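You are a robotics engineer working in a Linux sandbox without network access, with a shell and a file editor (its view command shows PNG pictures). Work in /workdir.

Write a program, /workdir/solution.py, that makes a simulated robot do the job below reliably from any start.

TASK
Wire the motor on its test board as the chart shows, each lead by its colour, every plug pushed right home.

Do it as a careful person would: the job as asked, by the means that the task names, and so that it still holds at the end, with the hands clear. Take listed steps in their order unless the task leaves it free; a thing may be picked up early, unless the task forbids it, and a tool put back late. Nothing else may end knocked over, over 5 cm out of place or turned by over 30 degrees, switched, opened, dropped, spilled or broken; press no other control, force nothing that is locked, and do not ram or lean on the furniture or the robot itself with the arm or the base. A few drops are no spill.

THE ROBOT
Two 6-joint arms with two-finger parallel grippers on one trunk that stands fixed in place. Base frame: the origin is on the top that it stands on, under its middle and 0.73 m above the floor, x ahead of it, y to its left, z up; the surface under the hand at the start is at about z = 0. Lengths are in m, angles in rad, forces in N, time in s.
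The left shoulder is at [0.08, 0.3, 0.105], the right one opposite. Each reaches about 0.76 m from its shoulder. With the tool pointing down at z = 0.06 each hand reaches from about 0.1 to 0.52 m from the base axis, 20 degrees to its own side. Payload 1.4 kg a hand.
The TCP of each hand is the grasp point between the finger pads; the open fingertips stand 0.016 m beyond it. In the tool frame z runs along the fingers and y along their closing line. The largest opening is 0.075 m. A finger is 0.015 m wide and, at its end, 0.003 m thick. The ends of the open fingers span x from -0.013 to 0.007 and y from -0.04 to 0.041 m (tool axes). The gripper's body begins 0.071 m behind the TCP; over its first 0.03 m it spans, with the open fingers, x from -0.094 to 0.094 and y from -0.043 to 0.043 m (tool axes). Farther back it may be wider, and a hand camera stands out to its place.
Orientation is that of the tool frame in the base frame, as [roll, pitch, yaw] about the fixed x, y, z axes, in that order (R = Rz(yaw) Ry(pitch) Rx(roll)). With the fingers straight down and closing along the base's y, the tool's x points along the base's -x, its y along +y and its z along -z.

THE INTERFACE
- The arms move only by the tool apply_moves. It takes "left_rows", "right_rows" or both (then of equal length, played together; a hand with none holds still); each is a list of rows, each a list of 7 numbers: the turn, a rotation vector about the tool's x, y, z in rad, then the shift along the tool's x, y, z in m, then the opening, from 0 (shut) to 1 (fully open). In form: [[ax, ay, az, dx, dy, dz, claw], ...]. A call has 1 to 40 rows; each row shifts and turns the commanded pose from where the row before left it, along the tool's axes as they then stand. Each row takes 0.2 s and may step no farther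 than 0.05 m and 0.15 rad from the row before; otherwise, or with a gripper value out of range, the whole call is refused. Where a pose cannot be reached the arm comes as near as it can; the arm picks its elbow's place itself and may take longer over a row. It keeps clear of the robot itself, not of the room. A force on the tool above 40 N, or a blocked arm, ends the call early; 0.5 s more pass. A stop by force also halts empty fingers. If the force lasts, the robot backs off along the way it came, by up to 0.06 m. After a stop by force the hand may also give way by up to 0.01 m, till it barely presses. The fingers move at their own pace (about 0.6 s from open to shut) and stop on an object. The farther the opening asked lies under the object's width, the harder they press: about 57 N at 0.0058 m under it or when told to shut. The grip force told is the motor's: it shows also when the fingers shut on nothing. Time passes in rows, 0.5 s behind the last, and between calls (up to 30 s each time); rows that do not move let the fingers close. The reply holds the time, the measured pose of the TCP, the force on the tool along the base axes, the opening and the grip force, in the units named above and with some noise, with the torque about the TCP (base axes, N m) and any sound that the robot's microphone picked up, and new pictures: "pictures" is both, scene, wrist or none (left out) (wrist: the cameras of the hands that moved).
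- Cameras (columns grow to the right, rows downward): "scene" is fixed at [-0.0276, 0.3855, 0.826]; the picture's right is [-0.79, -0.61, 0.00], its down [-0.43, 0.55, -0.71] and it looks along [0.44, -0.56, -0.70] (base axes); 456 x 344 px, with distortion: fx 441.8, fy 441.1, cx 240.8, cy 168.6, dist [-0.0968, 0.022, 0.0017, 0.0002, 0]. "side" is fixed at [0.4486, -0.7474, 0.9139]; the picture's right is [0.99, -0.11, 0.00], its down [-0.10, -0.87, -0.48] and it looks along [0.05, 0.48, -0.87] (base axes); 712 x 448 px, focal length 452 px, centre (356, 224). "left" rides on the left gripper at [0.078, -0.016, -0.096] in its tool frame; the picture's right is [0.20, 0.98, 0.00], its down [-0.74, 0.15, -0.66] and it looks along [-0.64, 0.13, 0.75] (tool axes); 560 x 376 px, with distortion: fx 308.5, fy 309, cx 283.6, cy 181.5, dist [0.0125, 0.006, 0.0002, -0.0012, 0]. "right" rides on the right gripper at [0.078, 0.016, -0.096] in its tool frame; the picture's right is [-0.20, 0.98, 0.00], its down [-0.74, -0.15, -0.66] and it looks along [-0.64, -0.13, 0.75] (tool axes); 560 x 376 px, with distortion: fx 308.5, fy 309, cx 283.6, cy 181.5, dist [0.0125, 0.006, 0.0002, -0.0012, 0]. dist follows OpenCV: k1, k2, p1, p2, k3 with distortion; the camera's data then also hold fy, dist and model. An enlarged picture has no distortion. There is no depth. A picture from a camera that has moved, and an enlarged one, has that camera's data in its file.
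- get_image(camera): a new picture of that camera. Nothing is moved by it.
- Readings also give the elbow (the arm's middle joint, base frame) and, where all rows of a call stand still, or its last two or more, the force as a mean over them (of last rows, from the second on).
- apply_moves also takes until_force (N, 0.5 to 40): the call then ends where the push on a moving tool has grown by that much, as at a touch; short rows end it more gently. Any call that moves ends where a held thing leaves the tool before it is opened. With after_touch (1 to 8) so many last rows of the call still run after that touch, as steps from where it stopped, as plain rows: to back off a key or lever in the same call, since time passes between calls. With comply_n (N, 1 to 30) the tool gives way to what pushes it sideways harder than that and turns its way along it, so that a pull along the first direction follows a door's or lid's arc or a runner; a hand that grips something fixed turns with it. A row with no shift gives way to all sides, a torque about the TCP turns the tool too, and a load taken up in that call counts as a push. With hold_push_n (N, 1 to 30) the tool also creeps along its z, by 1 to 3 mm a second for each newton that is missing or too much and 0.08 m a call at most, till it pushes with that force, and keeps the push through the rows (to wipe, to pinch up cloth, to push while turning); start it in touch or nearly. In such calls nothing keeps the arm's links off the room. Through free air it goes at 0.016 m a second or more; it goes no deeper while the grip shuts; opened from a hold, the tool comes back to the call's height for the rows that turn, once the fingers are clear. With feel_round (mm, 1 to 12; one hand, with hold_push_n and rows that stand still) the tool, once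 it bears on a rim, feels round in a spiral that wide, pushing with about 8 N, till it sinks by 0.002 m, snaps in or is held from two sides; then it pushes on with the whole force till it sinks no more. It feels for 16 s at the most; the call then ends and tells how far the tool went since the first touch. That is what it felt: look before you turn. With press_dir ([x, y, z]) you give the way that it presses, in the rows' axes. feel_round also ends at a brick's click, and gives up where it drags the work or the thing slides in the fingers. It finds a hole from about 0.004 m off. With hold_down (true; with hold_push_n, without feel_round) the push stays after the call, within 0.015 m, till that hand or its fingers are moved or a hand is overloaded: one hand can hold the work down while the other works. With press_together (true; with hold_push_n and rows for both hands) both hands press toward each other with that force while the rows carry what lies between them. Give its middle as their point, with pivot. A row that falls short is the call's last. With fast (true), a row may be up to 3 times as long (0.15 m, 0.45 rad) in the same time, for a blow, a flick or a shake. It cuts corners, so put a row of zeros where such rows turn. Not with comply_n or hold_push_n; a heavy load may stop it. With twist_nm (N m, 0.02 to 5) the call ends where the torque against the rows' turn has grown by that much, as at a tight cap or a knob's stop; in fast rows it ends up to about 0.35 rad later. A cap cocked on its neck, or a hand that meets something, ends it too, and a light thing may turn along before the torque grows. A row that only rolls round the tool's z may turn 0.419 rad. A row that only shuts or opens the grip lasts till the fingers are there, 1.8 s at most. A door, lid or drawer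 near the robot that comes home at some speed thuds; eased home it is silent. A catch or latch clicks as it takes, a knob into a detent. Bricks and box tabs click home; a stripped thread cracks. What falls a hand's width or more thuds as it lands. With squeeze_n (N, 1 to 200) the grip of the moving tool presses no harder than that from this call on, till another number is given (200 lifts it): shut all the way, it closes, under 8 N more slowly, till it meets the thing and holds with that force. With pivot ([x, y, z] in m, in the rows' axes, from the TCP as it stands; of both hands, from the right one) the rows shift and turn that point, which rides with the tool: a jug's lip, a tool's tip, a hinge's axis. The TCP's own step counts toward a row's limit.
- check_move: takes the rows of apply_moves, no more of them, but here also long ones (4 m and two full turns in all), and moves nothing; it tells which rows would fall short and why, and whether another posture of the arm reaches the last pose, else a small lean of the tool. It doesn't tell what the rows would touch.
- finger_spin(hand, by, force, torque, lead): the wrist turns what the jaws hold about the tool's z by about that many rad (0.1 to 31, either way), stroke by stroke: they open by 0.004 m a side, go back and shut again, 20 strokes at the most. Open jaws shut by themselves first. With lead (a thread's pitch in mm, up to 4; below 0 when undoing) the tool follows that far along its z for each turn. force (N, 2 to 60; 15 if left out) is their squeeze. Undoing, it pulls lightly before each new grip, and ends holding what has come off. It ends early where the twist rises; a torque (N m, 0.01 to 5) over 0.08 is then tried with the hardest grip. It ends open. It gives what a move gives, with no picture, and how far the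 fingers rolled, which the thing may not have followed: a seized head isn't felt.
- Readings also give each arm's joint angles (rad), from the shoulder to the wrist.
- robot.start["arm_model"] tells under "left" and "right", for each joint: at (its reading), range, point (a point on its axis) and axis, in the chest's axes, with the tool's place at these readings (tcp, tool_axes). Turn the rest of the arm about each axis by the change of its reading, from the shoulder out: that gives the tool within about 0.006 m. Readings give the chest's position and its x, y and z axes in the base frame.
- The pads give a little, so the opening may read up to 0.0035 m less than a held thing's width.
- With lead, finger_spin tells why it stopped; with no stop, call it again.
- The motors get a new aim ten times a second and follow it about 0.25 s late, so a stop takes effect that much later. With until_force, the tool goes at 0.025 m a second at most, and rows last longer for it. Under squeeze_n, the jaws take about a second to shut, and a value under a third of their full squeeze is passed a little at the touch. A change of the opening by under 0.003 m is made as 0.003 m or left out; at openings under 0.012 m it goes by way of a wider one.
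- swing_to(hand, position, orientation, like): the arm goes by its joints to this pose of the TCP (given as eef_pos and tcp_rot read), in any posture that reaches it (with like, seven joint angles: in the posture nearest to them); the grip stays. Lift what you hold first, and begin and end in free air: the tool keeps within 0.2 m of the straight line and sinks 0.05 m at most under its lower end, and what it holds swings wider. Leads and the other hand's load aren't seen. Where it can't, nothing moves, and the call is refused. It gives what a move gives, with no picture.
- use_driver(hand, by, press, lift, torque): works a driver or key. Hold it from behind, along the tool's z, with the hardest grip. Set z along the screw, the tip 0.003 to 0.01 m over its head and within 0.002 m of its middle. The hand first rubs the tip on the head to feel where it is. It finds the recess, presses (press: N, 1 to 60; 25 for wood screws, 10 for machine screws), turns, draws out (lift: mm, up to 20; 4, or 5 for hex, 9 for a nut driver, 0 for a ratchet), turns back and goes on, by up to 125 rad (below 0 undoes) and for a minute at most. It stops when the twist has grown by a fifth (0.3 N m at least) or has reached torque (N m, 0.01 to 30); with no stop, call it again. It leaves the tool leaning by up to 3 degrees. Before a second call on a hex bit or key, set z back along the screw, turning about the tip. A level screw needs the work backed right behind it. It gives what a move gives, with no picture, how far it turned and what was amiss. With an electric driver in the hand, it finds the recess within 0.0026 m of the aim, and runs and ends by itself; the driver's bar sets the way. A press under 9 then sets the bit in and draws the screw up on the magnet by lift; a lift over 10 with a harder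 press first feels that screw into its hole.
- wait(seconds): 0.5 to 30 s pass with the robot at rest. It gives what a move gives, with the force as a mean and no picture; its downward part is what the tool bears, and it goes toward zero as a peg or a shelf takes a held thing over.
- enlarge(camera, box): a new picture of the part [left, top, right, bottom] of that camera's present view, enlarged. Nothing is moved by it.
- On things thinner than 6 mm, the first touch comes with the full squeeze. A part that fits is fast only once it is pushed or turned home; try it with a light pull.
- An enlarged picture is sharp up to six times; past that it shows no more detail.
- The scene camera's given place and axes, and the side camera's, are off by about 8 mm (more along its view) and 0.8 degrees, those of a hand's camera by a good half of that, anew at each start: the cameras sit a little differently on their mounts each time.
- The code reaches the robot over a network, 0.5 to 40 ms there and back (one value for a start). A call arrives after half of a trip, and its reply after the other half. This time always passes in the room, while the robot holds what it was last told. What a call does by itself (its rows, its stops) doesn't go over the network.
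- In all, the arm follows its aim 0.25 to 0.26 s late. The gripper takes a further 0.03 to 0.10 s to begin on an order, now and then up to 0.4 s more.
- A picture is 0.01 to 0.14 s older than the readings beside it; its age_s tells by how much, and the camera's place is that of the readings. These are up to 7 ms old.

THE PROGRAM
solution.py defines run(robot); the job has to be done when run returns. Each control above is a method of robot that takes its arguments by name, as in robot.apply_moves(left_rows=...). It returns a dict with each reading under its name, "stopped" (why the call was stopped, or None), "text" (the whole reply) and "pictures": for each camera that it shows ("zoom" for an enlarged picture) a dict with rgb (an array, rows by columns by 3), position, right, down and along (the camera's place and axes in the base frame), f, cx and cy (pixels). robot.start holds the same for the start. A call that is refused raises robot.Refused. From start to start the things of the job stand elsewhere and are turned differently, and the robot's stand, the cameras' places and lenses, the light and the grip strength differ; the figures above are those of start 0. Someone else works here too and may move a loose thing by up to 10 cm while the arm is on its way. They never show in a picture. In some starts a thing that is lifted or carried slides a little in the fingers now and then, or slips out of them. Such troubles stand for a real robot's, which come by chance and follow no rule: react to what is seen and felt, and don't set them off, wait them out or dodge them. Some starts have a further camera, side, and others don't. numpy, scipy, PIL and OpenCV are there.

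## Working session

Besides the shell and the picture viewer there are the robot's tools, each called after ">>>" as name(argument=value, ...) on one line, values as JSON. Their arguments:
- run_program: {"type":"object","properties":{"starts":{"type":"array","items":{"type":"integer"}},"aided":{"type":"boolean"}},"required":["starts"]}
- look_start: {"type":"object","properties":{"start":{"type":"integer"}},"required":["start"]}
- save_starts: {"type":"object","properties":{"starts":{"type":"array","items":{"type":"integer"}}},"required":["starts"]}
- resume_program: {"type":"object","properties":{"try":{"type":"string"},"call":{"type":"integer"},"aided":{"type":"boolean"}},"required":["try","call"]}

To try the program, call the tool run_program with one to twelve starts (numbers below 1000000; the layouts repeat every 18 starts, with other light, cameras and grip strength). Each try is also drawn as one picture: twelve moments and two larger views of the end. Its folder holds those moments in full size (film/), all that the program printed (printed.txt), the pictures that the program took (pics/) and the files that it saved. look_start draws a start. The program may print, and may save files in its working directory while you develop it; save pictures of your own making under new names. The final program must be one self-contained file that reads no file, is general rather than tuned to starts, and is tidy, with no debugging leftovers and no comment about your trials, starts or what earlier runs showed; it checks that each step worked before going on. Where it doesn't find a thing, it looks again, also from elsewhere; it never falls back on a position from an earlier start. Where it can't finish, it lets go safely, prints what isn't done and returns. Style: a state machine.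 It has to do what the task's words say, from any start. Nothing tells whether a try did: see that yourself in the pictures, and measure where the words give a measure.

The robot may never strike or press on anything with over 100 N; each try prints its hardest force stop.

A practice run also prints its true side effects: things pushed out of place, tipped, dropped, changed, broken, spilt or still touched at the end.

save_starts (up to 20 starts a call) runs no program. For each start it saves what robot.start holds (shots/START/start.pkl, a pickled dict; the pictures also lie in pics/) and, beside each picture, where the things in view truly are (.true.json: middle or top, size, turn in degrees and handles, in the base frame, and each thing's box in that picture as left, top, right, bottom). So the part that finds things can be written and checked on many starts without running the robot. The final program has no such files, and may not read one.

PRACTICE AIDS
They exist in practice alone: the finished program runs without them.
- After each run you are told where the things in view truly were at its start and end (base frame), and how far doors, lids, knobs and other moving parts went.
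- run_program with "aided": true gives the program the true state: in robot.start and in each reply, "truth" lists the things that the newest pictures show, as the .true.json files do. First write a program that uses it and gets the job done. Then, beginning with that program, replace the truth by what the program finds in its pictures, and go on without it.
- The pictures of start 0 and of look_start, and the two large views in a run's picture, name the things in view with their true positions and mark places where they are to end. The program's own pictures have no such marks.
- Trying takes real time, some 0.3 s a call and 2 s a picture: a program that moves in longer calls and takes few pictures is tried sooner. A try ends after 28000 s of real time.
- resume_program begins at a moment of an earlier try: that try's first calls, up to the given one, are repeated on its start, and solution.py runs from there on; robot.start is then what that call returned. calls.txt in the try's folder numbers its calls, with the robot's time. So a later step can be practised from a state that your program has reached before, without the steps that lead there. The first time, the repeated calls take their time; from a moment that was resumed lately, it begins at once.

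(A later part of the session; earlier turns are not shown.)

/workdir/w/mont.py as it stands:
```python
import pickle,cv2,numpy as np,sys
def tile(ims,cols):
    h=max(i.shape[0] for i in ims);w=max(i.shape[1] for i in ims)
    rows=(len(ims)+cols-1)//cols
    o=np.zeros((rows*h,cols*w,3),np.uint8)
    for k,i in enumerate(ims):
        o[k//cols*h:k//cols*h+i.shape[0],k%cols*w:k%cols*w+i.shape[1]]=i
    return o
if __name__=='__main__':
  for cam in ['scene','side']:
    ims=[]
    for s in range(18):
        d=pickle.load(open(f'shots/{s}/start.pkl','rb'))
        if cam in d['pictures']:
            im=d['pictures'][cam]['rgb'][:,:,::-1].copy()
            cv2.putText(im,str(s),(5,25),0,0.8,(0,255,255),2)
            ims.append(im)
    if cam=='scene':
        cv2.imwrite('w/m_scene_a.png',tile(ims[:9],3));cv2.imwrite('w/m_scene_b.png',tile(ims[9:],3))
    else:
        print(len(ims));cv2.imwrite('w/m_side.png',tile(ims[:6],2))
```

```bash
cd /workdir; ls; ls s w runs; wc -l s/*.py w/*.py; cat s/a_geo.py s/b_view.py
```

```text
pics
runs
s
shots
solution.py
start0
w
runs:
002_start2
003_start2
004_start13
005_start13
006_start13
007_start13
008_start13
009_start13
010_start13
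011_start13
012_start13
013_start13
014_start13
015_start13
016_start13
017_start0
017_start13
017_start2
017_start6
018_start13

s:
a_geo.py
b_view.py
c_board.py

w:
a.png
b.png
b2.py
ba.py
base.py
c1.py
e1.py
e2.py
e3.py
e4.py
ex.py
ex2.py
k1.py
k2.py
k3.py
k4.py
kin.py
last.sh
lib.py
m_scene_a.png
m_scene_b.png
m_side.png
mk.sh
mk2.sh
model.py
mont.py
res.pkl
t.py
t1.py
t2.py
t3.py
t4.py
t5.py
t6.py
t7.py
vis.py
vis2.py
  108 s/a_geo.py
   62 s/b_view.py
  143 s/c_board.py
   21 w/b2.py
   27 w/ba.py
   14 w/base.py
   25 w/c1.py
   21 w/e1.py
   23 w/e2.py
   21 w/e3.py
    9 w/e4.py
   40 w/ex.py
   61 w/ex2.py
   20 w/k1.py
   16 w/k2.py
   12 w/k3.py
   10 w/k4.py
   33 w/kin.py
   17 w/lib.py
    1 w/model.py
   21 w/mont.py
    8 w/t.py
    7 w/t1.py
   14 w/t2.py
   23 w/t3.py
   26 w/t4.py
   11 w/t5.py
   22 w/t6.py
    7 w/t7.py
  128 w/vis.py
  118 w/vis2.py
 1069 total
import numpy as np
import cv2
from scipy import ndimage as ndi
from scipy.optimize import least_squares
from scipy.spatial.transform import Rotation as Rot

UP = np.array([0., 0., 1.])
rad, deg = np.radians, np.degrees


# ---------------------------------------------------------------- geometry
def rotv(v):
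    return cv2.Rodrigues(np.asarray(v, float))[0]


def logr(R):
    return Rot.from_matrix(R).as_rotvec()


def frame(R=np.eye(3), p=(0, 0, 0)):
    T = np.eye(4)
    T[:3, :3], T[:3, 3] = R, p
    return T


def twist(x):
    return frame(rotv(x[3:6]), x[:3])


def flat(x, y, yaw, z=0.):
    return twist([x, y, z, 0, 0, yaw])


def inv(T):
    return frame(T[:3, :3].T, -T[:3, :3].T @ T[:3, 3])


def ap(T, P):
    return np.asarray(P) @ T[:3, :3].T + T[:3, 3]


def shifted(T, d):
    return frame(T[:3, :3], T[:3, 3] + d)


def unit(v):
    return np.asarray(v, float) / np.linalg.norm(v, axis=-1, keepdims=True)


def heading(a):
    return np.array([np.cos(a), np.sin(a), 0.])


def bearing(v):
    return np.arctan2(v[1], v[0])


def wrap(a):
    return (a + np.pi) % (2 * np.pi) - np.pi


def ramp(x, a, b):
    return np.clip((x - a) / (b - a), 0, 1)


def attitude(side, tilt):
    """Tool axes with the camera toward the bearing `side`, leant by `tilt` so that the camera sinks."""
    return rotv(UP * (side + np.pi)) @ rotv([0, -tilt, 0]) @ np.diag([-1., 1., -1.])


# -------------------------------------------------------------- kinematics
SHOULDER, UPPER, FORE, WRIST = (.02, .105), .264, (.245, .06), .074
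FLANGE = frame([[0, 0, 1], [0, 1, 0], [-1, 0, 0]], (.1663, 0, -.044))
LINKS = np.array([(0, 0, 0), (SHOULDER[0], 0, SHOULDER[1]), (0, 0, UPPER), (FORE[0], 0, FORE[1]), (WRIST, 0, 0), (0, 0, 0)])
AXES = np.eye(3)[[2, 1, 1, 1, 2, 0]]
Q_LOW = np.array([-2.58, -1.535, -1.535, -1.535, -1.535, -2.059])
Q_HIGH = np.array([2.58, 2.059, 1.483, 1.535, 1.535, 2.059])
STIFFNESS = np.array([80., 80., 80., 15., 10., 10.])


def chain(base, q):
    """Tool pose, joint places and joint axes at the joint angles q."""
    R, p, places, axes = np.eye(3), np.array(base, float), [], []
    for link, axis, angle in zip(LINKS, AXES, q):
        p = p + R @ link
        places.append(p)
        axes.append(R @ axis)
        R = R @ rotv(axis * angle)
    return frame(R, p) @ FLANGE, np.array(places), np.array(axes)


def solve(base, T):
    """Joint angles for a tool pose, and the room left to the nearest limit (below 0: out of reach)."""
    x, z = T[:3, 0], T[:3, 2]
    w = T[:3, 3] - base - FLANGE[0, 3] * z + FLANGE[2, 3] * x
    yaw = bearing(w)
    out, left = heading(yaw), heading(yaw + np.pi / 2)
    side, pitch = np.arcsin(np.clip(z @ left, -1, 1)), np.arctan2(-z[2], z @ out)
    r = w @ out - WRIST * np.cos(pitch) - SHOULDER[0]
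    h = w[2] + WRIST * np.sin(pitch) - SHOULDER[1]
    fore, span = np.hypot(*FORE), np.hypot(r, h)
    bend = np.arccos(np.clip((span ** 2 - UPPER ** 2 - fore ** 2) / (2 * UPPER * fore), -1, 1))
    shoulder = np.arctan2(r, h) - np.arctan2(fore * np.sin(bend), UPPER + fore * np.cos(bend))
    elbow = bend - np.arctan2(*FORE)
    normal = out * np.sin(pitch) + UP * np.cos(pitch)
    roll = np.arctan2(x @ np.cross(normal, z), -x @ normal)
    q = np.array([yaw, shoulder, elbow, wrap(pitch - shoulder - elbow), side, roll])
    return q, min((q - Q_LOW).min(), (Q_HIGH - q).min(), 10 * (UPPER + fore - span))


# ---------------------------------------------------------------- pictures
class View:
    """One picture with its lens data and the camera's pose T (x right, y down, z along the view)."""

    def __init__(self, picture):
        self.rgb = np.asarray(picture['rgb']).astype(np.float32)
        self.size = np.array(self.rgb.shape[1::-1])
        self.f = np.array([picture['f'], picture.get('fy', picture['f'])])
        self.centre = np.array([picture['cx'], picture['cy']])
        self.dist = np.array(picture.get('dist', np.zeros(5)), float)
        axes = np.c_[picture['right'], picture['down'], picture['along']]
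        self.T = frame(Rot.from_matrix(axes).as_matrix(), picture['position'])

    def project(self, P):
        """Pixels of points that are given in the camera's axes; far outside for those not ahead of it."""
        n = P[..., :2] / np.maximum(P[..., 2:], 1e-3)
        x, y = np.moveaxis(np.clip(n, -1.5, 1.5), -1, 0)
        r, (k1, k2, p1, p2, k3) = x * x + y * y, self.dist
        g = 1 + r * (k1 + r * (k2 + r * k3))
        bent = np.stack([x * g + 2 * p1 * x * y + p2 * (r + 2 * x * x), y * g + p1 * (r + 2 * y * y) + 2 * p2 * x * y], -1)
        return np.where(P[..., 2:] > .01, self.centre + self.f * bent, -1e3)

    def pixels(self, P):
        return self.project(ap(inv(self.T), P))

    def holds(self, uv, margin=0):
        return ((uv >= margin) & (uv <= self.size - 1 - margin)).all(-1)

    def sample(self, uv, image=None):
        """Colours at a two-dimensional array of pixels; NaN outside the picture."""
        uv = uv.astype(np.float32)
        return cv2.remap(self.rgb if image is None else image, uv[..., 0], uv[..., 1], cv2.INTER_LINEAR,
                         borderMode=cv2.BORDER_CONSTANT, borderValue=(np.nan,) * 4)


def grid(x0, x1, y0, y1, step, z):
    X, Y = np.meshgrid(np.arange(x0, x1, step), np.arange(y0, y1, step))
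    return np.stack([X, Y, np.full_like(X, z)], -1)


# hue and its width in degrees, and the range over which the colour's strength comes to count
TINTS = dict(red=(-3, 14, .35, .6), brown=(-38, 16, .12, .24), blue=(128, 16, .3, .5), green=(-138, 16, .36, .54),
             gold=(-70, 22, .08, .18), yellow=(-85, 18, .6, 1.), wood=(-25, 22, .2, .35))


def likeness(rgb, colour):
    """How much each pixel looks like a colour, from 0 to 1."""
    rgb = np.nan_to_num(rgb)
    c, bright = np.log(rgb + 4), rgb.max(-1)
    a, b = c[..., 0] - c[..., 1] - .02, c[..., 2] - c[..., 1] + .06
    strength = np.hypot(a, b)
    if colour == 'white':
        return ramp(strength, .2, .1) * ramp(bright, 55, 85)
    hue, width, faint, full = TINTS[colour]
    like = ramp(np.abs(wrap(np.arctan2(b, a) - rad(hue))), rad(1.7 * width), rad(width)) * ramp(strength, faint, full)
    if colour == 'brown':
        like *= ramp(strength, 1.1, .9)
    if colour == 'gold':
        like *= ramp(bright, 45, 90)
    return like.astype(np.float32)
```

```bash
cd /workdir; cat s/c_board.py; cat w/lib.py w/ex2.py w/mk2.sh w/last.sh
```

```text
# --------------------------------------------------------------- the board
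# Its own axes: x from the supply block to the capacitor's block, y from the sockets to the motor.
TOP, DISC = .05, .008
SOCKETS = dict(L=(-.1090, .0097), N=(-.1090, -.0354), PE=(-.1090, -.0805), U1=(-.0377, -.0354), U2=(-.0377, -.0805),
               E=(.0069, -.0805), Z1=(.0516, -.0354), Z2=(.0516, -.0805), C1=(.1258, -.0354), C2=(.1258, -.0805))
BLOCKS = [(-.1561, -.0863, -.1054, .0449), (-.0608, .0742, -.1054, .0047), (.0977, .1544, -.1054, .0047)]
PLATE, MAINS = (-.165, .165, -.115, .115), (-.146, -.097, .062, .102)
HOLES = np.array([(x, y, TOP) for x, y in SOCKETS.values()])


def inside(P, box, margin=0.):
    return (P[..., 0] > box[0] - margin) & (P[..., 0] < box[1] + margin) & (P[..., 1] > box[2] - margin) & (P[..., 1] < box[3] + margin)


def search_board(view, step=.004):
    """The board's rough pose from its white blocks, yellow box and dark plate, and how well they match."""
    G = grid(-.15, .95, -.8, .8, step, TOP)
    top = view.sample(view.pixels(G), cv2.GaussianBlur(view.rgb, (0, 0), .7))
    bright = np.nan_to_num(top).min(-1)
    maps = [(likeness(top, 'white') * ramp(bright, 70, 130)).astype(np.float32), likeness(top, 'yellow'), likeness(top, 'wood')]
    T = grid(-.22, .2201, -.22, .2201, step, 0)
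    best = (0, None)
    for yaw in rad(np.arange(0, 360, 4)):
        P = T @ rotv(UP * yaw)
        blocks = sum(inside(P, b) for b in BLOCKS) > 0
        rim = ~blocks & (sum(inside(P, b, .03) for b in BLOCKS) > 0)
        box, plate = inside(P, MAINS), inside(P, PLATE) & ~blocks
        masks = blocks / blocks.sum() - rim / rim.sum(), .4 * box / box.sum(), .6 * plate / plate.sum() - .6 * blocks / blocks.sum()
        score = sum(cv2.filter2D(m, -1, k.astype(np.float32), borderType=cv2.BORDER_CONSTANT) for m, k in zip(maps, masks))
        i = np.unravel_index(score.argmax(), score.shape)
        if score[i] > best[0]:
            best = (score[i], flat(*G[i][:2], yaw))
    return best


def find_discs(view, CB, step=.0015):
    """Socket discs (dark in blue on a white block) near the board as expected, in the board's plane."""
    G = grid(-.24, .24, -.2, .12, step, TOP)
    top = view.sample(view.project(ap(CB, G)))
    blue = np.nan_to_num(top[..., 2])
    K = grid(-.012, .0121, -.012, .0121, step, 0)
    r, angle = np.hypot(K[..., 0], K[..., 1]), np.arctan2(K[..., 1], K[..., 0])

    def mean(mask):
        return cv2.filter2D(blue, -1, (mask / mask.sum()).astype(np.float32))

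    sectors = [np.cos(angle - k * np.pi / 3) > .86 for k in range(6)]
    within = np.max([mean((r > .003) & (r < .0062) & s) for s in sectors], 0)
    around = np.sort([mean((r > .0095) & (r < .012) & s) for s in sectors], 0)[1]
    score = cv2.GaussianBlur((around - within) / (around + within + 20), (0, 0), 1.)
    peaks = (score == ndi.maximum_filter(score, 11)) & (score > .14)
    order = np.argsort(-score[peaks])[:16]
    return G[peaks][order], cv2.blur(likeness(top, 'yellow'), (7, 7))[peaks][order] > .3


def match_discs(view, CB, slack):
    """Correct the board's pose before the camera by the discs seen; `slack` is how far off it may be."""
    found, yellow = find_discs(view, CB)
    seen, holes = found[:, :2] @ [1, 1j], HOLES[:, :2] @ [1, 1j]
    alike = np.array([name in ('PE', 'E') for name in SOCKETS])[:, None] == yellow
    pairs, best = np.argwhere(alike), (2.2, None)
    for n, (a, i) in enumerate(pairs):
        for b, j in pairs[n + 1:]:
            if a == b or i == j or abs(seen[i] - holes[a]) > 1.5 * slack:
                continue
            turn = (seen[j] - seen[i]) / (holes[b] - holes[a])
            if abs(turn - 1) > 4 * slack:
                continue
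            miss = np.where(alike, np.abs((seen[i] + turn * (holes - holes[a]))[:, None] - seen), 1)
            score = np.clip(1 - (miss.min(1) / .012) ** 2, 0, 1).sum() - .5 * (abs(seen[i] - holes[a]) / slack) ** 2
            if score > best[0]:
                best = (score, miss)
    if best[1] is None:
        return None
    used = best[1].min(1) < .012
    rays = unit(ap(CB, found[best[1].argmin(1)[used]]))

    def misses(x):
        P = ap(twist(x) @ CB, HOLES[used])
        return np.r_[np.cross(rays, P).ravel() / .001, x / (slack * np.array([.4, .4, .4, 1.6, 1.6, 1.6]))]

    return twist(least_squares(misses, np.zeros(6), loss='soft_l1', x_scale=.01).x) @ CB


def board_edges():
    """Points on the rims of discs and blocks, their normals toward the white side, and their socket or -1."""
    rows = []
    for k, hole in enumerate(HOLES):
        rows += [(hole + DISC * heading(a), heading(a), k) for a in np.arange(20) * np.pi / 10]
    for x0, x1, y0, y1 in BLOCKS:
        corners = np.array([(x0, y0, TOP), (x1, y0, TOP), (x1, y1, TOP), (x0, y1, TOP)]) - .0009 * UP
        for p, q in zip(corners, np.roll(corners, -1, 0)):
            count = int(np.linalg.norm(q - p) / .008)
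            rows += [(p + (q - p) * (i + .5) / count, np.cross(UP, unit(q - p)), -1) for i in range(count)]
    return [np.array(column) for column in zip(*rows)]


EDGE, EDGE_NORMAL, EDGE_SOCKET = board_edges()


def steepest(profiles, places, width):
    """Where each profile rises most steeply, and its values on both sides of that place."""
    step, count = places[1] - places[0], len(places)
    w = max(1, int(round(width / step)))
    slope = ndi.gaussian_filter1d(profiles, .6 * w, axis=1, order=1)
    i, n = slope[:, w + 1:-w - 1].argmax(1) + w + 1, np.arange(len(profiles))
    a, b, c = slope[n, i - 1], slope[n, i], slope[n, i + 1]
    where = places[i] + step * np.clip(.5 * (a - c) / np.minimum(a - 2 * b + c, -1e-6), -1, 1)
    return where, profiles[n, np.maximum(i - 2 * w, 0)], profiles[n, np.minimum(i + 2 * w, count - 1)]


def trace_edges(view, CB, reach):
    """How far each rim point lies off along its normal in the picture, and whether it is seen."""
    places = np.linspace(-reach - .0012, reach + .0012, 41)
    blue = view.sample(view.project(ap(CB, EDGE[:, None] + EDGE_NORMAL[:, None] * places[:, None])))[..., 2]
    seen = np.isfinite(blue).all(1)
    off, dark, light = steepest(np.nan_to_num(blue), places, .0008)
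    contrast = (light - dark) / (light + dark + 10)
    seen &= contrast > np.where(EDGE_SOCKET >= 0, .2, .08)
    if seen.any():
        seen &= light > .5 * np.percentile(light[seen], 70)
    return off, seen


def fit_edges(view, CB, spread, reaches=(.004, .003, .002, .0015)):
    """Refine the board's pose before the camera; returns it with the rim points that agree and their rays."""
    prior, firm = CB, np.diag(1 / (spread * np.array([1, 1, 1, 4, 4, 4])) ** 2)
    for reach in reaches:
        off, seen = trace_edges(view, CB, reach)
        rays = ap(CB, EDGE + EDGE_NORMAL * off[:, None])[seen]
        for _ in range(5):
            P = ap(CB, EDGE[seen])
            planes = unit(np.cross(rays, np.cross(UP, EDGE_NORMAL[seen]) @ CB[:3, :3].T))
            miss, J = (P * planes).sum(1), np.c_[planes, np.cross(P, planes)]
            noise = np.maximum(.6 * P[:, 2] / view.f[0], .0002)
            weight = np.where(EDGE_SOCKET[seen] >= 0, 1, .3) / noise ** 2 / (1 + (miss / (noise * reach / .001)) ** 2) ** 2
            moved = CB @ inv(prior)
            pull = firm @ np.r_[moved[:3, 3], logr(moved[:3, :3])]
            CB = twist(-np.linalg.solve(J.T @ (J * weight[:, None]) + firm, J.T @ (weight * miss) + pull)) @ CB
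    good = np.abs(miss) < 1.5 * noise
    return CB, np.flatnonzero(seen)[good], planes[good]
import glob,pickle,json,sys,os,time
sys.path.insert(0,'/workdir/w')
for f in sorted(glob.glob('/workdir/s/*.py')):exec(compile(open(f).read(),f,'exec'))
from mont import tile
np.set_printoptions(precision=4,suppress=True,linewidth=170)
def truth(s,name):
    out=[]
    for f in glob.glob(f'/workdir/shots/{s}/pics/*.true.json'):
        for t in json.load(open(f))['things']:
            if t['name']==name and all(t['centre']!=o['centre'] for o in out):out.append(t)
    return out
def bgr(v): return np.ascontiguousarray(np.clip(np.nan_to_num(v.rgb if hasattr(v,'rgb') else v),0,255)[...,::-1].astype('u1'))
def dots(im,uv,c,r=1):
    for u in np.reshape(uv,(-1,2)):
        if np.abs(u).max()<3000:cv2.circle(im,tuple((u*16).astype(int)),r*16,c,-1,cv2.LINE_AA,4)
def show(ims,cols,s=1,name='/workdir/w/a.png'):
    cv2.imwrite(name,tile([cv2.resize(i,None,fx=s,fy=s,interpolation=cv2.INTER_AREA if s<1 else cv2.INTER_CUBIC) for i in ims],cols))
import pickle
np.set_printoptions(precision=4,suppress=True,linewidth=170)
LOG=open('log.txt','w');REC=[]
def P(*a): print(*a,file=LOG,flush=True)
def pose_of(r,h): return frame(Rot.from_euler('xyz',r[h+'_tcp_rot']).as_matrix(),r[h+'_eef_pos'])
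class A:
    def __init__(s,robot,h):
        s.robot,s.h=robot,h;s.base=np.array([.06,.3 if h=='left' else -.3,0]);s.take(robot.start);s.cmd=s.q.copy();s.claw=1 if s.r[h+'_finger_gap']>.07 else 0
    def take(s,r):
        s.r=r;s.T=pose_of(r,s.h);s.q=solve(s.base,s.T)[0];REC.append(r)
    def fk(s,q): return chain(s.base,q)[0]
    def ik(s,T):
        q,m=solve(s.base,T)
        if m<0:raise RuntimeError(f'UNREACH {q} {m}')
        return q
    def relax(s,T):
        ax=heading(bearing(T[:3,3]-s.base)-np.pi/2)
        for t in range(0,80,2):
            q,m=solve(s.base,frame(rotv(ax*rad(t))@T[:3,:3],T[:3,3]))
            if m>.05:return q
        raise RuntimeError('relax')
    def pick(s,colour,near,side,tilt,along=0):
        p=np.array([*near,0.]);R=attitude(side,tilt);h=s.h
        for z in(.06,.02):
            T=frame(R,p+[0,0,z]-0.016*R[:,2])
            s.go(s.relax(T),claw=.45,pictures='wrist');v=View(s.r['pictures'][h])
            c=lying(v,v.T,colour);P(c)
            q,d,_=min(c,key=lambda c:np.linalg.norm(c[0]-p));p=q+along*d-(s.T[:3,3]-T[:3,3]);p[2]=0
        s.go(frame(R,p+[0,0,.012]-0.016*R[:,2]),pictures='wrist')
        for i in range(12):
            z=s.T[2,3];s.move([0,0,-.005],tag='down')
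            if s.r[h+'_contact_force'][2]>3.5:break
        s.move([0,0,.003],claw=0,still=6,pictures='wrist')
    def sync(s,q=None):
        q=s.q.copy() if q is None else q;T=s.fk(q)
        s.take(s.robot.swing_to(hand=s.h,position=T[:3,3].tolist(),orientation=Rot.from_matrix(T[:3,:3]).as_euler('xyz').tolist()));s.cmd=q;s.note('sync')
    def note(s,tag):
        r,h=s.r,s.h;P(tag,r['t'],s.T[:3,3],'dq',np.round((s.q-s.cmd)*1000).astype(int),'F',r[h+'_contact_force'],r[h+'_finger_gap'],r[h+'_gripper_force'],r['stopped'] or '',[l for l in r['text'].split('\n') if not l.startswith(('left_','right_','chest','t:','left joints','right joints','truth'))] or '')
    def go(s,q,claw=None,step=.035,turn=.11,still=2,tag='go',**k):
        q=s.ik(q) if np.ndim(q)==2 else np.array(q)
        s.claw=s.claw if claw is None else claw
        n=1
        while True:
            Ts=[s.fk(s.cmd+(q-s.cmd)*i/n) for i in range(n+1)];D=[inv(a)@b for a,b in zip(Ts,Ts[1:])]
            rows=[[*logr(d[:3,:3]).tolist(),*d[:3,3].tolist(),s.claw] for d in D];a=np.array(rows)
            m=max(np.linalg.norm(a[:,:3],axis=1).max()/turn,np.linalg.norm(a[:,3:6],axis=1).max()/step)
            if m<=1:break
            n=max(n+1,int(n*m))
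        rows+=[[0,0,0,0,0,0,s.claw]]*still;s.cmd=q
        while rows:
            s.take(s.robot.apply_moves(**{s.h+'_rows':rows[:40]},**k));rows=rows[40:]
        s.note(tag)
    def move(s,d,**k): s.go(shifted(s.fk(s.cmd),d),**k)
    def pushed(s,q,F,at):
        T,Pl,Ax=chain(s.base,q);return q+(np.cross(Ax,at-Pl)@F)/STIFFNESS
def zoom(robot,cam,pt,half,p):
    v=np.array(pt)-p['position'];z=v@p['along']
    u,w=p['cx']+p['f']*(v@p['right'])/z,p['cy']+p['f']*(v@p['down'])/z;h=p['f']*half/z
    H,W=p['rgb'].shape[:2];a=H/W;u=np.clip(u,h,W-h);w=np.clip(w,h*a,H-h*a)
    q=robot.enlarge(camera=cam,box=[int(u-h),int(w-h*a),int(u+h),int(w+h*a)]);REC.append(q);return q
def save(): pickle.dump(REC,open('log.pkl','wb'))
#!/bin/bash
cd /workdir; cat s/a_geo.py w/vis2.py w/ex2.py "$1" > solution.py
#!/bin/bash
# last.sh cols scale [n]
cd /workdir; D=$(ls -d runs/* | tail -1); echo $D; cut -c1-250 $D/log.txt; tail -n 5 $D/printed.txt | cut -c1-300; rm -f w/a.png; python3 w/t.py w/a.png $1 $2 $(ls $D/pics/*.png | grep -v /000_ | tail -${3:-100})
```

```bash
cd /workdir; cat w/vis2.py; cat w/t4.py w/t6.py; cat solution.py | tail -60; cat w/mont.py w/t.py
```

```text
TOP=0.046
SOCK=dict(L=(-.110,.010),N=(-.110,-.035),PE=(-.110,-.080),U1=(-.038,-.035),U2=(-.038,-.080),E=(.007,-.080),Z1=(.052,-.035),Z2=(.052,-.080),C1=(.126,-.035),C2=(.126,-.080))
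BLOCKS=[(-.156,-.087,-.105,.045),(-.060,.075,-.105,.005),(.098,.155,-.105,.005)]
DISC=0.0085
class View:
    def __init__(s,p):
        s.rgb=np.asarray(p['rgb']).astype(np.float32);s.h,s.w=s.rgb.shape[:2]
        s.fx=p['f'];s.fy=p.get('fy',p['f']);s.cx,s.cy=p['cx'],p['cy'];s.d=np.array(p.get('dist',np.zeros(5)),float)
        s.T=np.eye(4);s.T[:3,:3]=Rot.from_matrix(np.c_[p['right'],p['down'],p['along']]).as_matrix();s.T[:3,3]=p['position']
    def px(s,P):
        z=np.maximum(P[...,2],1e-3);x=np.clip(P[...,0]/z,-1.6,1.6);y=np.clip(P[...,1]/z,-1.6,1.6);r=x*x+y*y;k1,k2,p1,p2,k3=s.d
        g=1+r*(k1+r*(k2+r*k3))
        return np.stack([s.cx+s.fx*(x*g+2*p1*x*y+p2*(r+2*x*x)),s.cy+s.fy*(y*g+p1*(r+2*y*y)+2*p2*x*y)],-1)
    def ray(s,uv):
        uv=np.asarray(uv,float);K=np.array([[s.fx,0,s.cx],[0,s.fy,s.cy],[0,0,1]])
        n=cv2.undistortPoints(uv.reshape(-1,1,2),K,s.d).reshape(uv.shape)
        return np.concatenate([n,np.ones(uv.shape[:-1]+(1,))],-1)
    def sample(s,uv,im=None):
        im=s.rgb if im is None else im
        m=uv.astype(np.float32)
        return cv2.remap(im,m[...,0],m[...,1],cv2.INTER_LINEAR,borderMode=cv2.BORDER_CONSTANT,borderValue=(np.nan,)*4)
def grid(x0,x1,y0,y1,res,z):
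    X,Y=np.meshgrid(np.arange(x0,x1,res),np.arange(y0,y1,res));return np.stack([X,Y,np.full_like(X,z)],-1)
def disc_map(b,res):
    def k(r0,r1):
        n=int(r1/res)+1;X,Y=np.meshgrid(np.arange(-n,n+1)*res,np.arange(-n,n+1)*res);r=np.hypot(X,Y);return ((r>=r0)&(r<=r1)).astype(np.float32),np.arctan2(Y,X)
    ki,_=k(0.003,0.007);ko,an=k(0.009,0.012)
    ins=cv2.filter2D(b,-1,ki/ki.sum())
    outs=[]
    for i in range(6):
        kk=ko*(np.cos(an-i*np.pi/3)>0.86);outs.append(cv2.filter2D(b,-1,kk/kk.sum()))
    out=np.sort(outs,0)[1]
    return np.clip((out-ins)/(out+ins+20),0,0.4)
def coarse(v,CB,span=0.04,turn=8,res=0.0015):
    G=grid(-.22,.22,-.17,.1,res,TOP);b=np.nan_to_num(v.sample(v.px(ap(CB,G)))[...,2])
    D=cv2.GaussianBlur(cv2.dilate(disc_map(b,res),np.ones((3,3))),(0,0),1.5)
    S=np.array(list(SOCK.values()));best=(-1,)
    o=np.arange(-span,span,res);X,Y=np.meshgrid(o,o)
    for a in np.radians(np.arange(-turn,turn+.1,1)):
        P=S@np.array([[np.cos(a),np.sin(a)],[-np.sin(a),np.cos(a)]])
        sc=sum(cv2.remap(D,((X+p[0]+.22)/res).astype('f4'),((Y+p[1]+.17)/res).astype('f4'),cv2.INTER_LINEAR) for p in P)-0.2*(X*X+Y*Y)/span**2
        i=np.unravel_index(sc.argmax(),sc.shape)
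        if sc[i]>best[0]:best=(sc[i],X[i],Y[i],a)
    return CB@flat(*best[1:]),best[0]
def model_edges():
    P=[];N=[];I=[]
    a=np.arange(20)*np.pi/10;c=np.c_[np.cos(a),np.sin(a)]
    for k,s in enumerate(SOCK.values()):
        P+=list(np.array(s)+DISC*c);N+=list(c);I+=[k]*20
    for k,(x0,x1,y0,y1) in enumerate(BLOCKS):
        for j,(p,q,n) in enumerate((((x0,y0),(x0,y1),(1,0)),((x1,y0),(x1,y1),(-1,0)),((x0,y0),(x1,y0),(0,1)),((x0,y1),(x1,y1),(0,-1)))):
            p,q=np.array(p),np.array(q);m=int(np.linalg.norm(q-p)/0.008)
            for t in (np.arange(m)+.5)/m:P.append(p+t*(q-p));N.append(n);I.append(10+4*k+j)
    return np.c_[P,np.full(len(P),TOP)],np.c_[N,np.zeros(len(N))],np.array(I)
EP,EN,EI=model_edges()
def edges(v,CB,reach):
    t=np.linspace(-reach-.0015,reach+.0015,41)
    uv=v.px(ap(CB,EP[:,None]+EN[:,None]*t[None,:,None]))
    b=v.sample(uv)[...,2];ok=np.isfinite(b).all(1);b=np.nan_to_num(b)
    st=t[1]-t[0];w=max(1,int(round(.001/st)))
    g=ndi.gaussian_filter1d(b,w*.6,axis=1,order=1);g[:,:w+1]=0;g[:,-w-1:]=0
    i=np.clip(g.argmax(1),1,39);n=np.arange(len(i))
    lo,hi=b[n,np.clip(i-2*w,0,40)],b[n,np.clip(i+2*w,0,40)]
    con=(hi-lo)/(hi+lo+10)
    white=np.percentile(hi[ok&(con>.2)],70) if (ok&(con>.2)).any() else 255
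    ok&=(con>np.where(EI<10,.2,.08))&(hi>.6*white)
    a,c,d=g[n,i-1],g[n,i],g[n,i+1];off=t[i]+st*np.clip(.5*(a-d)/np.minimum(a-2*c+d,-1e-6),-1,1)
    return off,ok
def refine(v,CB,prior=None):
    prior=CB if prior is None else prior
    for reach in (.004,.003,.002,.0015):
        off,ok=edges(v,CB,reach)
        if ok.sum()<10:return CB,None,ok
        Q=ap(CB,EP+EN*off[:,None])[ok];Q/=Q[:,2:];P,N=EP[ok],EN[ok]
        Tn=np.c_[-N[:,1],N[:,0],N[:,2]]
        base=np.where(EI[ok]<10,1,.3)
        for it in range(5):
            X=ap(CB,P);tg=Tn@CB[:3,:3].T;m=np.cross(Q,tg);m/=np.linalg.norm(m,axis=1)[:,None]
            e=(X*m).sum(1);J=np.c_[m,np.cross(X,m)]
            sig=np.maximum(X[:,2]/v.fx*.6,.0002)
            w=base/sig**2/(1+(e/(sig*max(1,reach/.0015)*1.5))**2)**2
            D=CB@inv(prior);x0=np.r_[D[:3,3],logr(D[:3,:3])];W=np.diag(1/np.array([.03]*3+[.1]*3)**2)
            CB=twist(-np.linalg.solve(J.T@(J*w[:,None])+W,J.T@(w*e)+W@x0))@CB
    off,ok=edges(v,CB,.0015)
    return CB,off,ok
def ramp(x,a,b): return np.clip((x-a)/(b-a),0,1)
def likeness(rgb,colour):
    c=np.log(np.nan_to_num(rgb)+4);a=c[...,0]-c[...,1]-.02;b=c[...,2]-c[...,1]+.06
    m=np.hypot(a,b);h=np.degrees(np.arctan2(b,a));v=np.nan_to_num(rgb).max(-1)
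    def hue(h0,w0,w1): return ramp(np.abs((h-h0+180)%360-180),w1,w0)
    if colour=='red':return hue(-3,14,24)*ramp(m,.35,.6)
    if colour=='brown':return hue(-38,16,26)*ramp(m,.12,.24)*ramp(m,1.1,.9)
    if colour=='blue':return hue(128,16,28)*ramp(m,.3,.5)
    if colour=='green':return hue(-138,16,28)*ramp(m,.36,.54)
    if colour=='white':return ramp(m,.2,.1)*ramp(v,55,85)
    if colour=='gold':return hue(-70,22,40)*ramp(m,.08,.18)*ramp(v,45,90)
def lying(v,WC,colour,z=0.006,res=0.001,far=0.35):
    c=WC[:3,3];G=grid(c[0]-far,c[0]+far,c[1]-far,c[1]+far,res,z)
    P=ap(inv(WC),G);im=v.sample(v.px(P));im[P[...,2]<.03]=np.nan
    M=likeness(im,colour).astype('f4');Au=likeness(im,'gold').astype('f4')
    D=cv2.distanceTransform((cv2.GaussianBlur(M,(0,0),1)>.5).astype('u1'),cv2.DIST_L2,3)
    iy,ix=np.nonzero((D>=3.5)&(D<16))
    if not len(iy):return []
    if len(iy)>6000:k=np.linspace(0,len(iy)-1,6000).astype(int);iy,ix=iy[k],ix[k]
    def pts(s,t):return np.array([(a,b) for a in s for b in t],'f4')
    parts=[(M,pts([-12,-8,-4,0,4,8,12],[-4,0,4]),1),(M,pts([-18,-21,-25,-29],[0]),.4),(Au,pts([20,23,26],[0]),.5),
           (M,pts([18,20],[-4.5,4.5]),-.6),(M,pts([-20,-24],[-5.5,5.5]),-.4),(M,pts([-10,-3,4,11],[-8.5,8.5]),-.6)]
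    ang=np.radians(np.arange(0,360,5));S=np.zeros((len(iy),len(ang)),'f4')
    for j,a in enumerate(ang):
        ca,sa=np.float32(np.cos(a)),np.float32(np.sin(a))
        for I,p,w in parts:
            S[:,j]+=w*cv2.remap(I,ix[:,None].astype('f4')+p[:,0]*ca-p[:,1]*sa,iy[:,None].astype('f4')+p[:,0]*sa+p[:,1]*ca,cv2.INTER_LINEAR).mean(1)
    out=[];s=S.max(1)
    for i in np.argsort(-s):
        if s[i]<.8 or len(out)>=4:break
        p=G[iy[i],ix[i]];a=ang[S[i].argmax()];d=np.array([np.cos(a),np.sin(a),0])
        if all(abs((p-q)@e)>.028 or abs(np.cross(p-q,e)[2])>.009 for q,e,_ in out):out.append((p,d,float(s[i])))
    return out
exec(open('w/lib.py').read())
B,obs=pickle.load(open(sys.argv[1]+'/obs.pkl','rb'))
def pose_of(r,h): return frame(Rot.from_euler('xyz',r[h+'_tcp_rot']).as_matrix(),r[h+'_eef_pos'])
def torques(base,q):
    T,P,A=chain(base,q);C=[(P[1]+P[2])/2,.3*P[2]+.7*P[3],(P[3]+P[4])/2,P[4],ap(T,[-.04,0,-.11])];M=[1.1,.7,.45,.37,.9]
    return np.array([sum(m*9.8*np.cross(c-P[j],-UP)@A[j] for k,(c,m) in enumerate(zip(C,M)) if k+1>=j) for j in range(6)])
for h in('left','right'):
  base=np.array([.06,.3 if h=='left' else -.3,0]);O=[]
  for hh,r,CB,idx,pl in obs:
    if hh!=h:continue
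    v=View(r['pictures'][h]);T=pose_of(r,h);q=solve(base,T)[0];O.append((q,torques(base,q),inv(T)@v.T,CB,idx,pl))
  if not O:continue
  print(h,'mount spread',np.std([o[2][:3,3] for o in O],0));M=O[0][2]
  for name,use in(('off',[0,0,0]),('off+flex',[1,0,0]),('off+flex+scale',[1,0,1]),('all',[1,1,1])):
    def cam(x,o): return chain(base,o[0]+x[:6]+use[0]*x[15:21]*o[1]+use[1]*x[21:27]*np.tanh(o[1]/.1))[0]@M@twist(x[6:12])
    def f(x,detail=False):
        W=B@flat(*x[12:15]);out=[]
        for o in O:
            CB=o[3].copy();CB[:3,3]*=1+use[2]*x[27]
            c=ap(CB,EDGE[o[4]].mean(0)*(1+use[2]*x[27]));Cm=cam(x,o)
            out.append(np.r_[(ap(Cm,c)-ap(W,EDGE[o[4]].mean(0)*(1+use[2]*x[27])))*1000,deg(logr(Cm[:3,:3]@CB[:3,:3]@W[:3,:3].T))*3])
        if detail:return np.array(out)
        return np.r_[np.ravel(out),x[:6]/.05,x[6:9]/.003,x[9:12]/.01,x[12:14]/.0005,x[14]/.005,x[15:21]/[.01,.005,.005,.02,.03,.03],x[21:27]/.01,x[27]/.02]
    x=least_squares(f,np.zeros(28),x_scale=.01).x;e=f(x,True)
    print(name,'rms mm',e[:,:3].std(0).round(2),'deg',(e[:,3:].std(0)/3).round(2),'\n   off',deg(x[:6]).round(2),'mount',(x[6:9]*1000).round(1),deg(x[9:12]).round(2),'flex',(x[15:21]*1000).round(1),'back',(x[21:27]*1000).round(1),x[27].round(4))
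  print(e.round(1))
exec(open('w/lib.py').read())
def pose_of(r,h): return frame(Rot.from_euler('xyz',r[h+'_tcp_rot']).as_matrix(),r[h+'_eef_pos'])
def tip(v,M,bright,g,s):
    P=np.array([(.004,s*(g+.0015),.016),(.0,s*(g+.006),-.014)]);a,b=v.project(ap(inv(M),P)).round().astype(int)
    box=np.s_[a[1]-25:b[1]+6,a[0]-35:a[0]+35];w=cv2.GaussianBlur(bright,(0,0),.7)[box]
    level=np.percentile(w[-12:],15);back=np.median(w[:6])
    lab,_=ndi.label(w<min((level+back)/2,level*1.5+15));k=np.bincount(lab[-1][lab[-1]>0]).argmax();y,x=np.nonzero(lab==k)
    top=y<=y.min()+2
    return np.array([x[top].mean()+a[0]-35,y.min()-.5+a[1]-25]),y.min()>2 and back>1.5*level
ims=[];S=[]
for s in range(18):
    d=pickle.load(open(f'shots/{s}/start.pkl','rb'))
    for h in('left','right'):
        v=View(d['pictures'][h]);M=inv(pose_of(d,h))@v.T;g=d[h+'_finger_gap']/2
        try:(a,o1),(b,o2)=tip(v,M,v.rgb.max(-1),g,-1),tip(v,M,v.rgb.max(-1),g,1)
        except Exception:continue
        im=bgr(v);dots(im,np.array([a,b]),(0,0,255))
        if o1 and o2:ims.append(im[100:200,160:400]);S.append((h,v,M,g,a,b))
def f(x): return np.concatenate([(v.project(ap(inv(M),[(x[0],x[3]-g-x[1],x[2]),(x[0],x[3]+g+x[1],x[2])]))-[a,b]).ravel() for h,v,M,g,a,b in S]+[[(x[2]-.016)/1e-5]])
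r=least_squares(f,[.004,.0015,.016,0],x_scale=.001,loss='soft_l1',f_scale=8);print(len(S),r.x);e=r.fun[:-1].reshape(-1,4);print(e.std(0),(e[:,2]-e[:,0]).std(),(e[:,3]-e[:,1]).std())
for h in('left','right'):print(h,e[[s[0]==h for s in S]].mean(0))
show(ims,6,1.2)
    def fk(s,q): return chain(s.base,q)[0]
    def ik(s,T):
        q,m=solve(s.base,T)
        if m<0:raise RuntimeError(f'UNREACH {q} {m}')
        return q
    def relax(s,T):
        ax=heading(bearing(T[:3,3]-s.base)-np.pi/2)
        for t in range(0,80,2):
            q,m=solve(s.base,frame(rotv(ax*rad(t))@T[:3,:3],T[:3,3]))
            if m>.05:return q
        raise RuntimeError('relax')
    def pick(s,colour,near,side,tilt,along=0):
        p=np.array([*near,0.]);R=attitude(side,tilt);h=s.h
        for z in(.06,.02):
            T=frame(R,p+[0,0,z]-0.016*R[:,2])
            s.go(s.relax(T),claw=.45,pictures='wrist');v=View(s.r['pictures'][h])
            c=lying(v,v.T,colour);P(c)
            q,d,_=min(c,key=lambda c:np.linalg.norm(c[0]-p));p=q+along*d-(s.T[:3,3]-T[:3,3]);p[2]=0
        s.go(frame(R,p+[0,0,.012]-0.016*R[:,2]),pictures='wrist')
        for i in range(12):
            z=s.T[2,3];s.move([0,0,-.005],tag='down')
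            if s.r[h+'_contact_force'][2]>3.5:break
        s.move([0,0,.003],claw=0,still=6,pictures='wrist')
    def sync(s,q=None):
        q=s.q.copy() if q is None else q;T=s.fk(q)
        s.take(s.robot.swing_to(hand=s.h,position=T[:3,3].tolist(),orientation=Rot.from_matrix(T[:3,:3]).as_euler('xyz').tolist()));s.cmd=q;s.note('sync')
    def note(s,tag):
        r,h=s.r,s.h;P(tag,r['t'],s.T[:3,3],'dq',np.round((s.q-s.cmd)*1000).astype(int),'F',r[h+'_contact_force'],r[h+'_finger_gap'],r[h+'_gripper_force'],r['stopped'] or '',[l for l in r['text'].split('\n') if not l.startswith(('left_','right_','chest','t:','left joints','right joints','truth'))] or '')
    def go(s,q,claw=None,step=.035,turn=.11,still=2,tag='go',**k):
        q=s.ik(q) if np.ndim(q)==2 else np.array(q)
        s.claw=s.claw if claw is None else claw
        n=1
        while True:
            Ts=[s.fk(s.cmd+(q-s.cmd)*i/n) for i in range(n+1)];D=[inv(a)@b for a,b in zip(Ts,Ts[1:])]
            rows=[[*logr(d[:3,:3]).tolist(),*d[:3,3].tolist(),s.claw] for d in D];a=np.array(rows)
            m=max(np.linalg.norm(a[:,:3],axis=1).max()/turn,np.linalg.norm(a[:,3:6],axis=1).max()/step)
            if m<=1:break
            n=max(n+1,int(n*m))
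        rows+=[[0,0,0,0,0,0,s.claw]]*still;s.cmd=q
        while rows:
            s.take(s.robot.apply_moves(**{s.h+'_rows':rows[:40]},**k));rows=rows[40:]
        s.note(tag)
    def move(s,d,**k): s.go(shifted(s.fk(s.cmd),d),**k)
    def pushed(s,q,F,at):
        T,Pl,Ax=chain(s.base,q);return q+(np.cross(Ax,at-Pl)@F)/STIFFNESS
def zoom(robot,cam,pt,half,p):
    v=np.array(pt)-p['position'];z=v@p['along']
    u,w=p['cx']+p['f']*(v@p['right'])/z,p['cy']+p['f']*(v@p['down'])/z;h=p['f']*half/z
    H,W=p['rgb'].shape[:2];a=H/W;u=np.clip(u,h,W-h);w=np.clip(w,h*a,H-h*a)
    q=robot.enlarge(camera=cam,box=[int(u-h),int(w-h*a),int(u+h),int(w+h*a)]);REC.append(q);return q
def save(): pickle.dump(REC,open('log.pkl','wb'))
def run(robot):
    a=A(robot,'right');b=A(robot,'left');a.sync();Pc=robot.start['pictures'];b.sync()
    q=b.q.copy();q[1:]=[-.55,.35,1.0,0,0];b.go(q);q[0]=.8;b.go(q)
    zoom(robot,'scene',[.53,.13,.13],.26,Pc['scene'])
    for side,claw in((180,1),(90,1),(270,.16)):
        a.go(a.relax(frame(attitude(rad(side),0),[.3,-.25,.12])),claw=claw,still=4)
        for c in('side','scene'):zoom(robot,c,[.3,-.25,.24],.24,Pc[c])
    zoom(robot,'side',[.53,.13,.13],.26,Pc['side'])
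    save()
import pickle,cv2,numpy as np,sys
def tile(ims,cols):
    h=max(i.shape[0] for i in ims);w=max(i.shape[1] for i in ims)
    rows=(len(ims)+cols-1)//cols
    o=np.zeros((rows*h,cols*w,3),np.uint8)
    for k,i in enumerate(ims):
        o[k//cols*h:k//cols*h+i.shape[0],k%cols*w:k%cols*w+i.shape[1]]=i
    return o
if __name__=='__main__':
  for cam in ['scene','side']:
    ims=[]
    for s in range(18):
        d=pickle.load(open(f'shots/{s}/start.pkl','rb'))
        if cam in d['pictures']:
            im=d['pictures'][cam]['rgb'][:,:,::-1].copy()
            cv2.putText(im,str(s),(5,25),0,0.8,(0,255,255),2)
            ims.append(im)
    if cam=='scene':
        cv2.imwrite('w/m_scene_a.png',tile(ims[:9],3));cv2.imwrite('w/m_scene_b.png',tile(ims[9:],3))
    else:
        print(len(ims));cv2.imwrite('w/m_side.png',tile(ims[:6],2))
import sys,cv2
sys.path.insert(0,'/workdir/w')
from mont import tile
# usage: t.py out cols scale files...
ims=[cv2.imread(f) for f in sys.argv[4:]]
s=float(sys.argv[3])
ims=[cv2.resize(i,None,fx=s,fy=s,interpolation=cv2.INTER_AREA if s<1 else cv2.INTER_CUBIC) for i in ims]
cv2.imwrite(sys.argv[1],tile(ims,int(sys.argv[2])))
```

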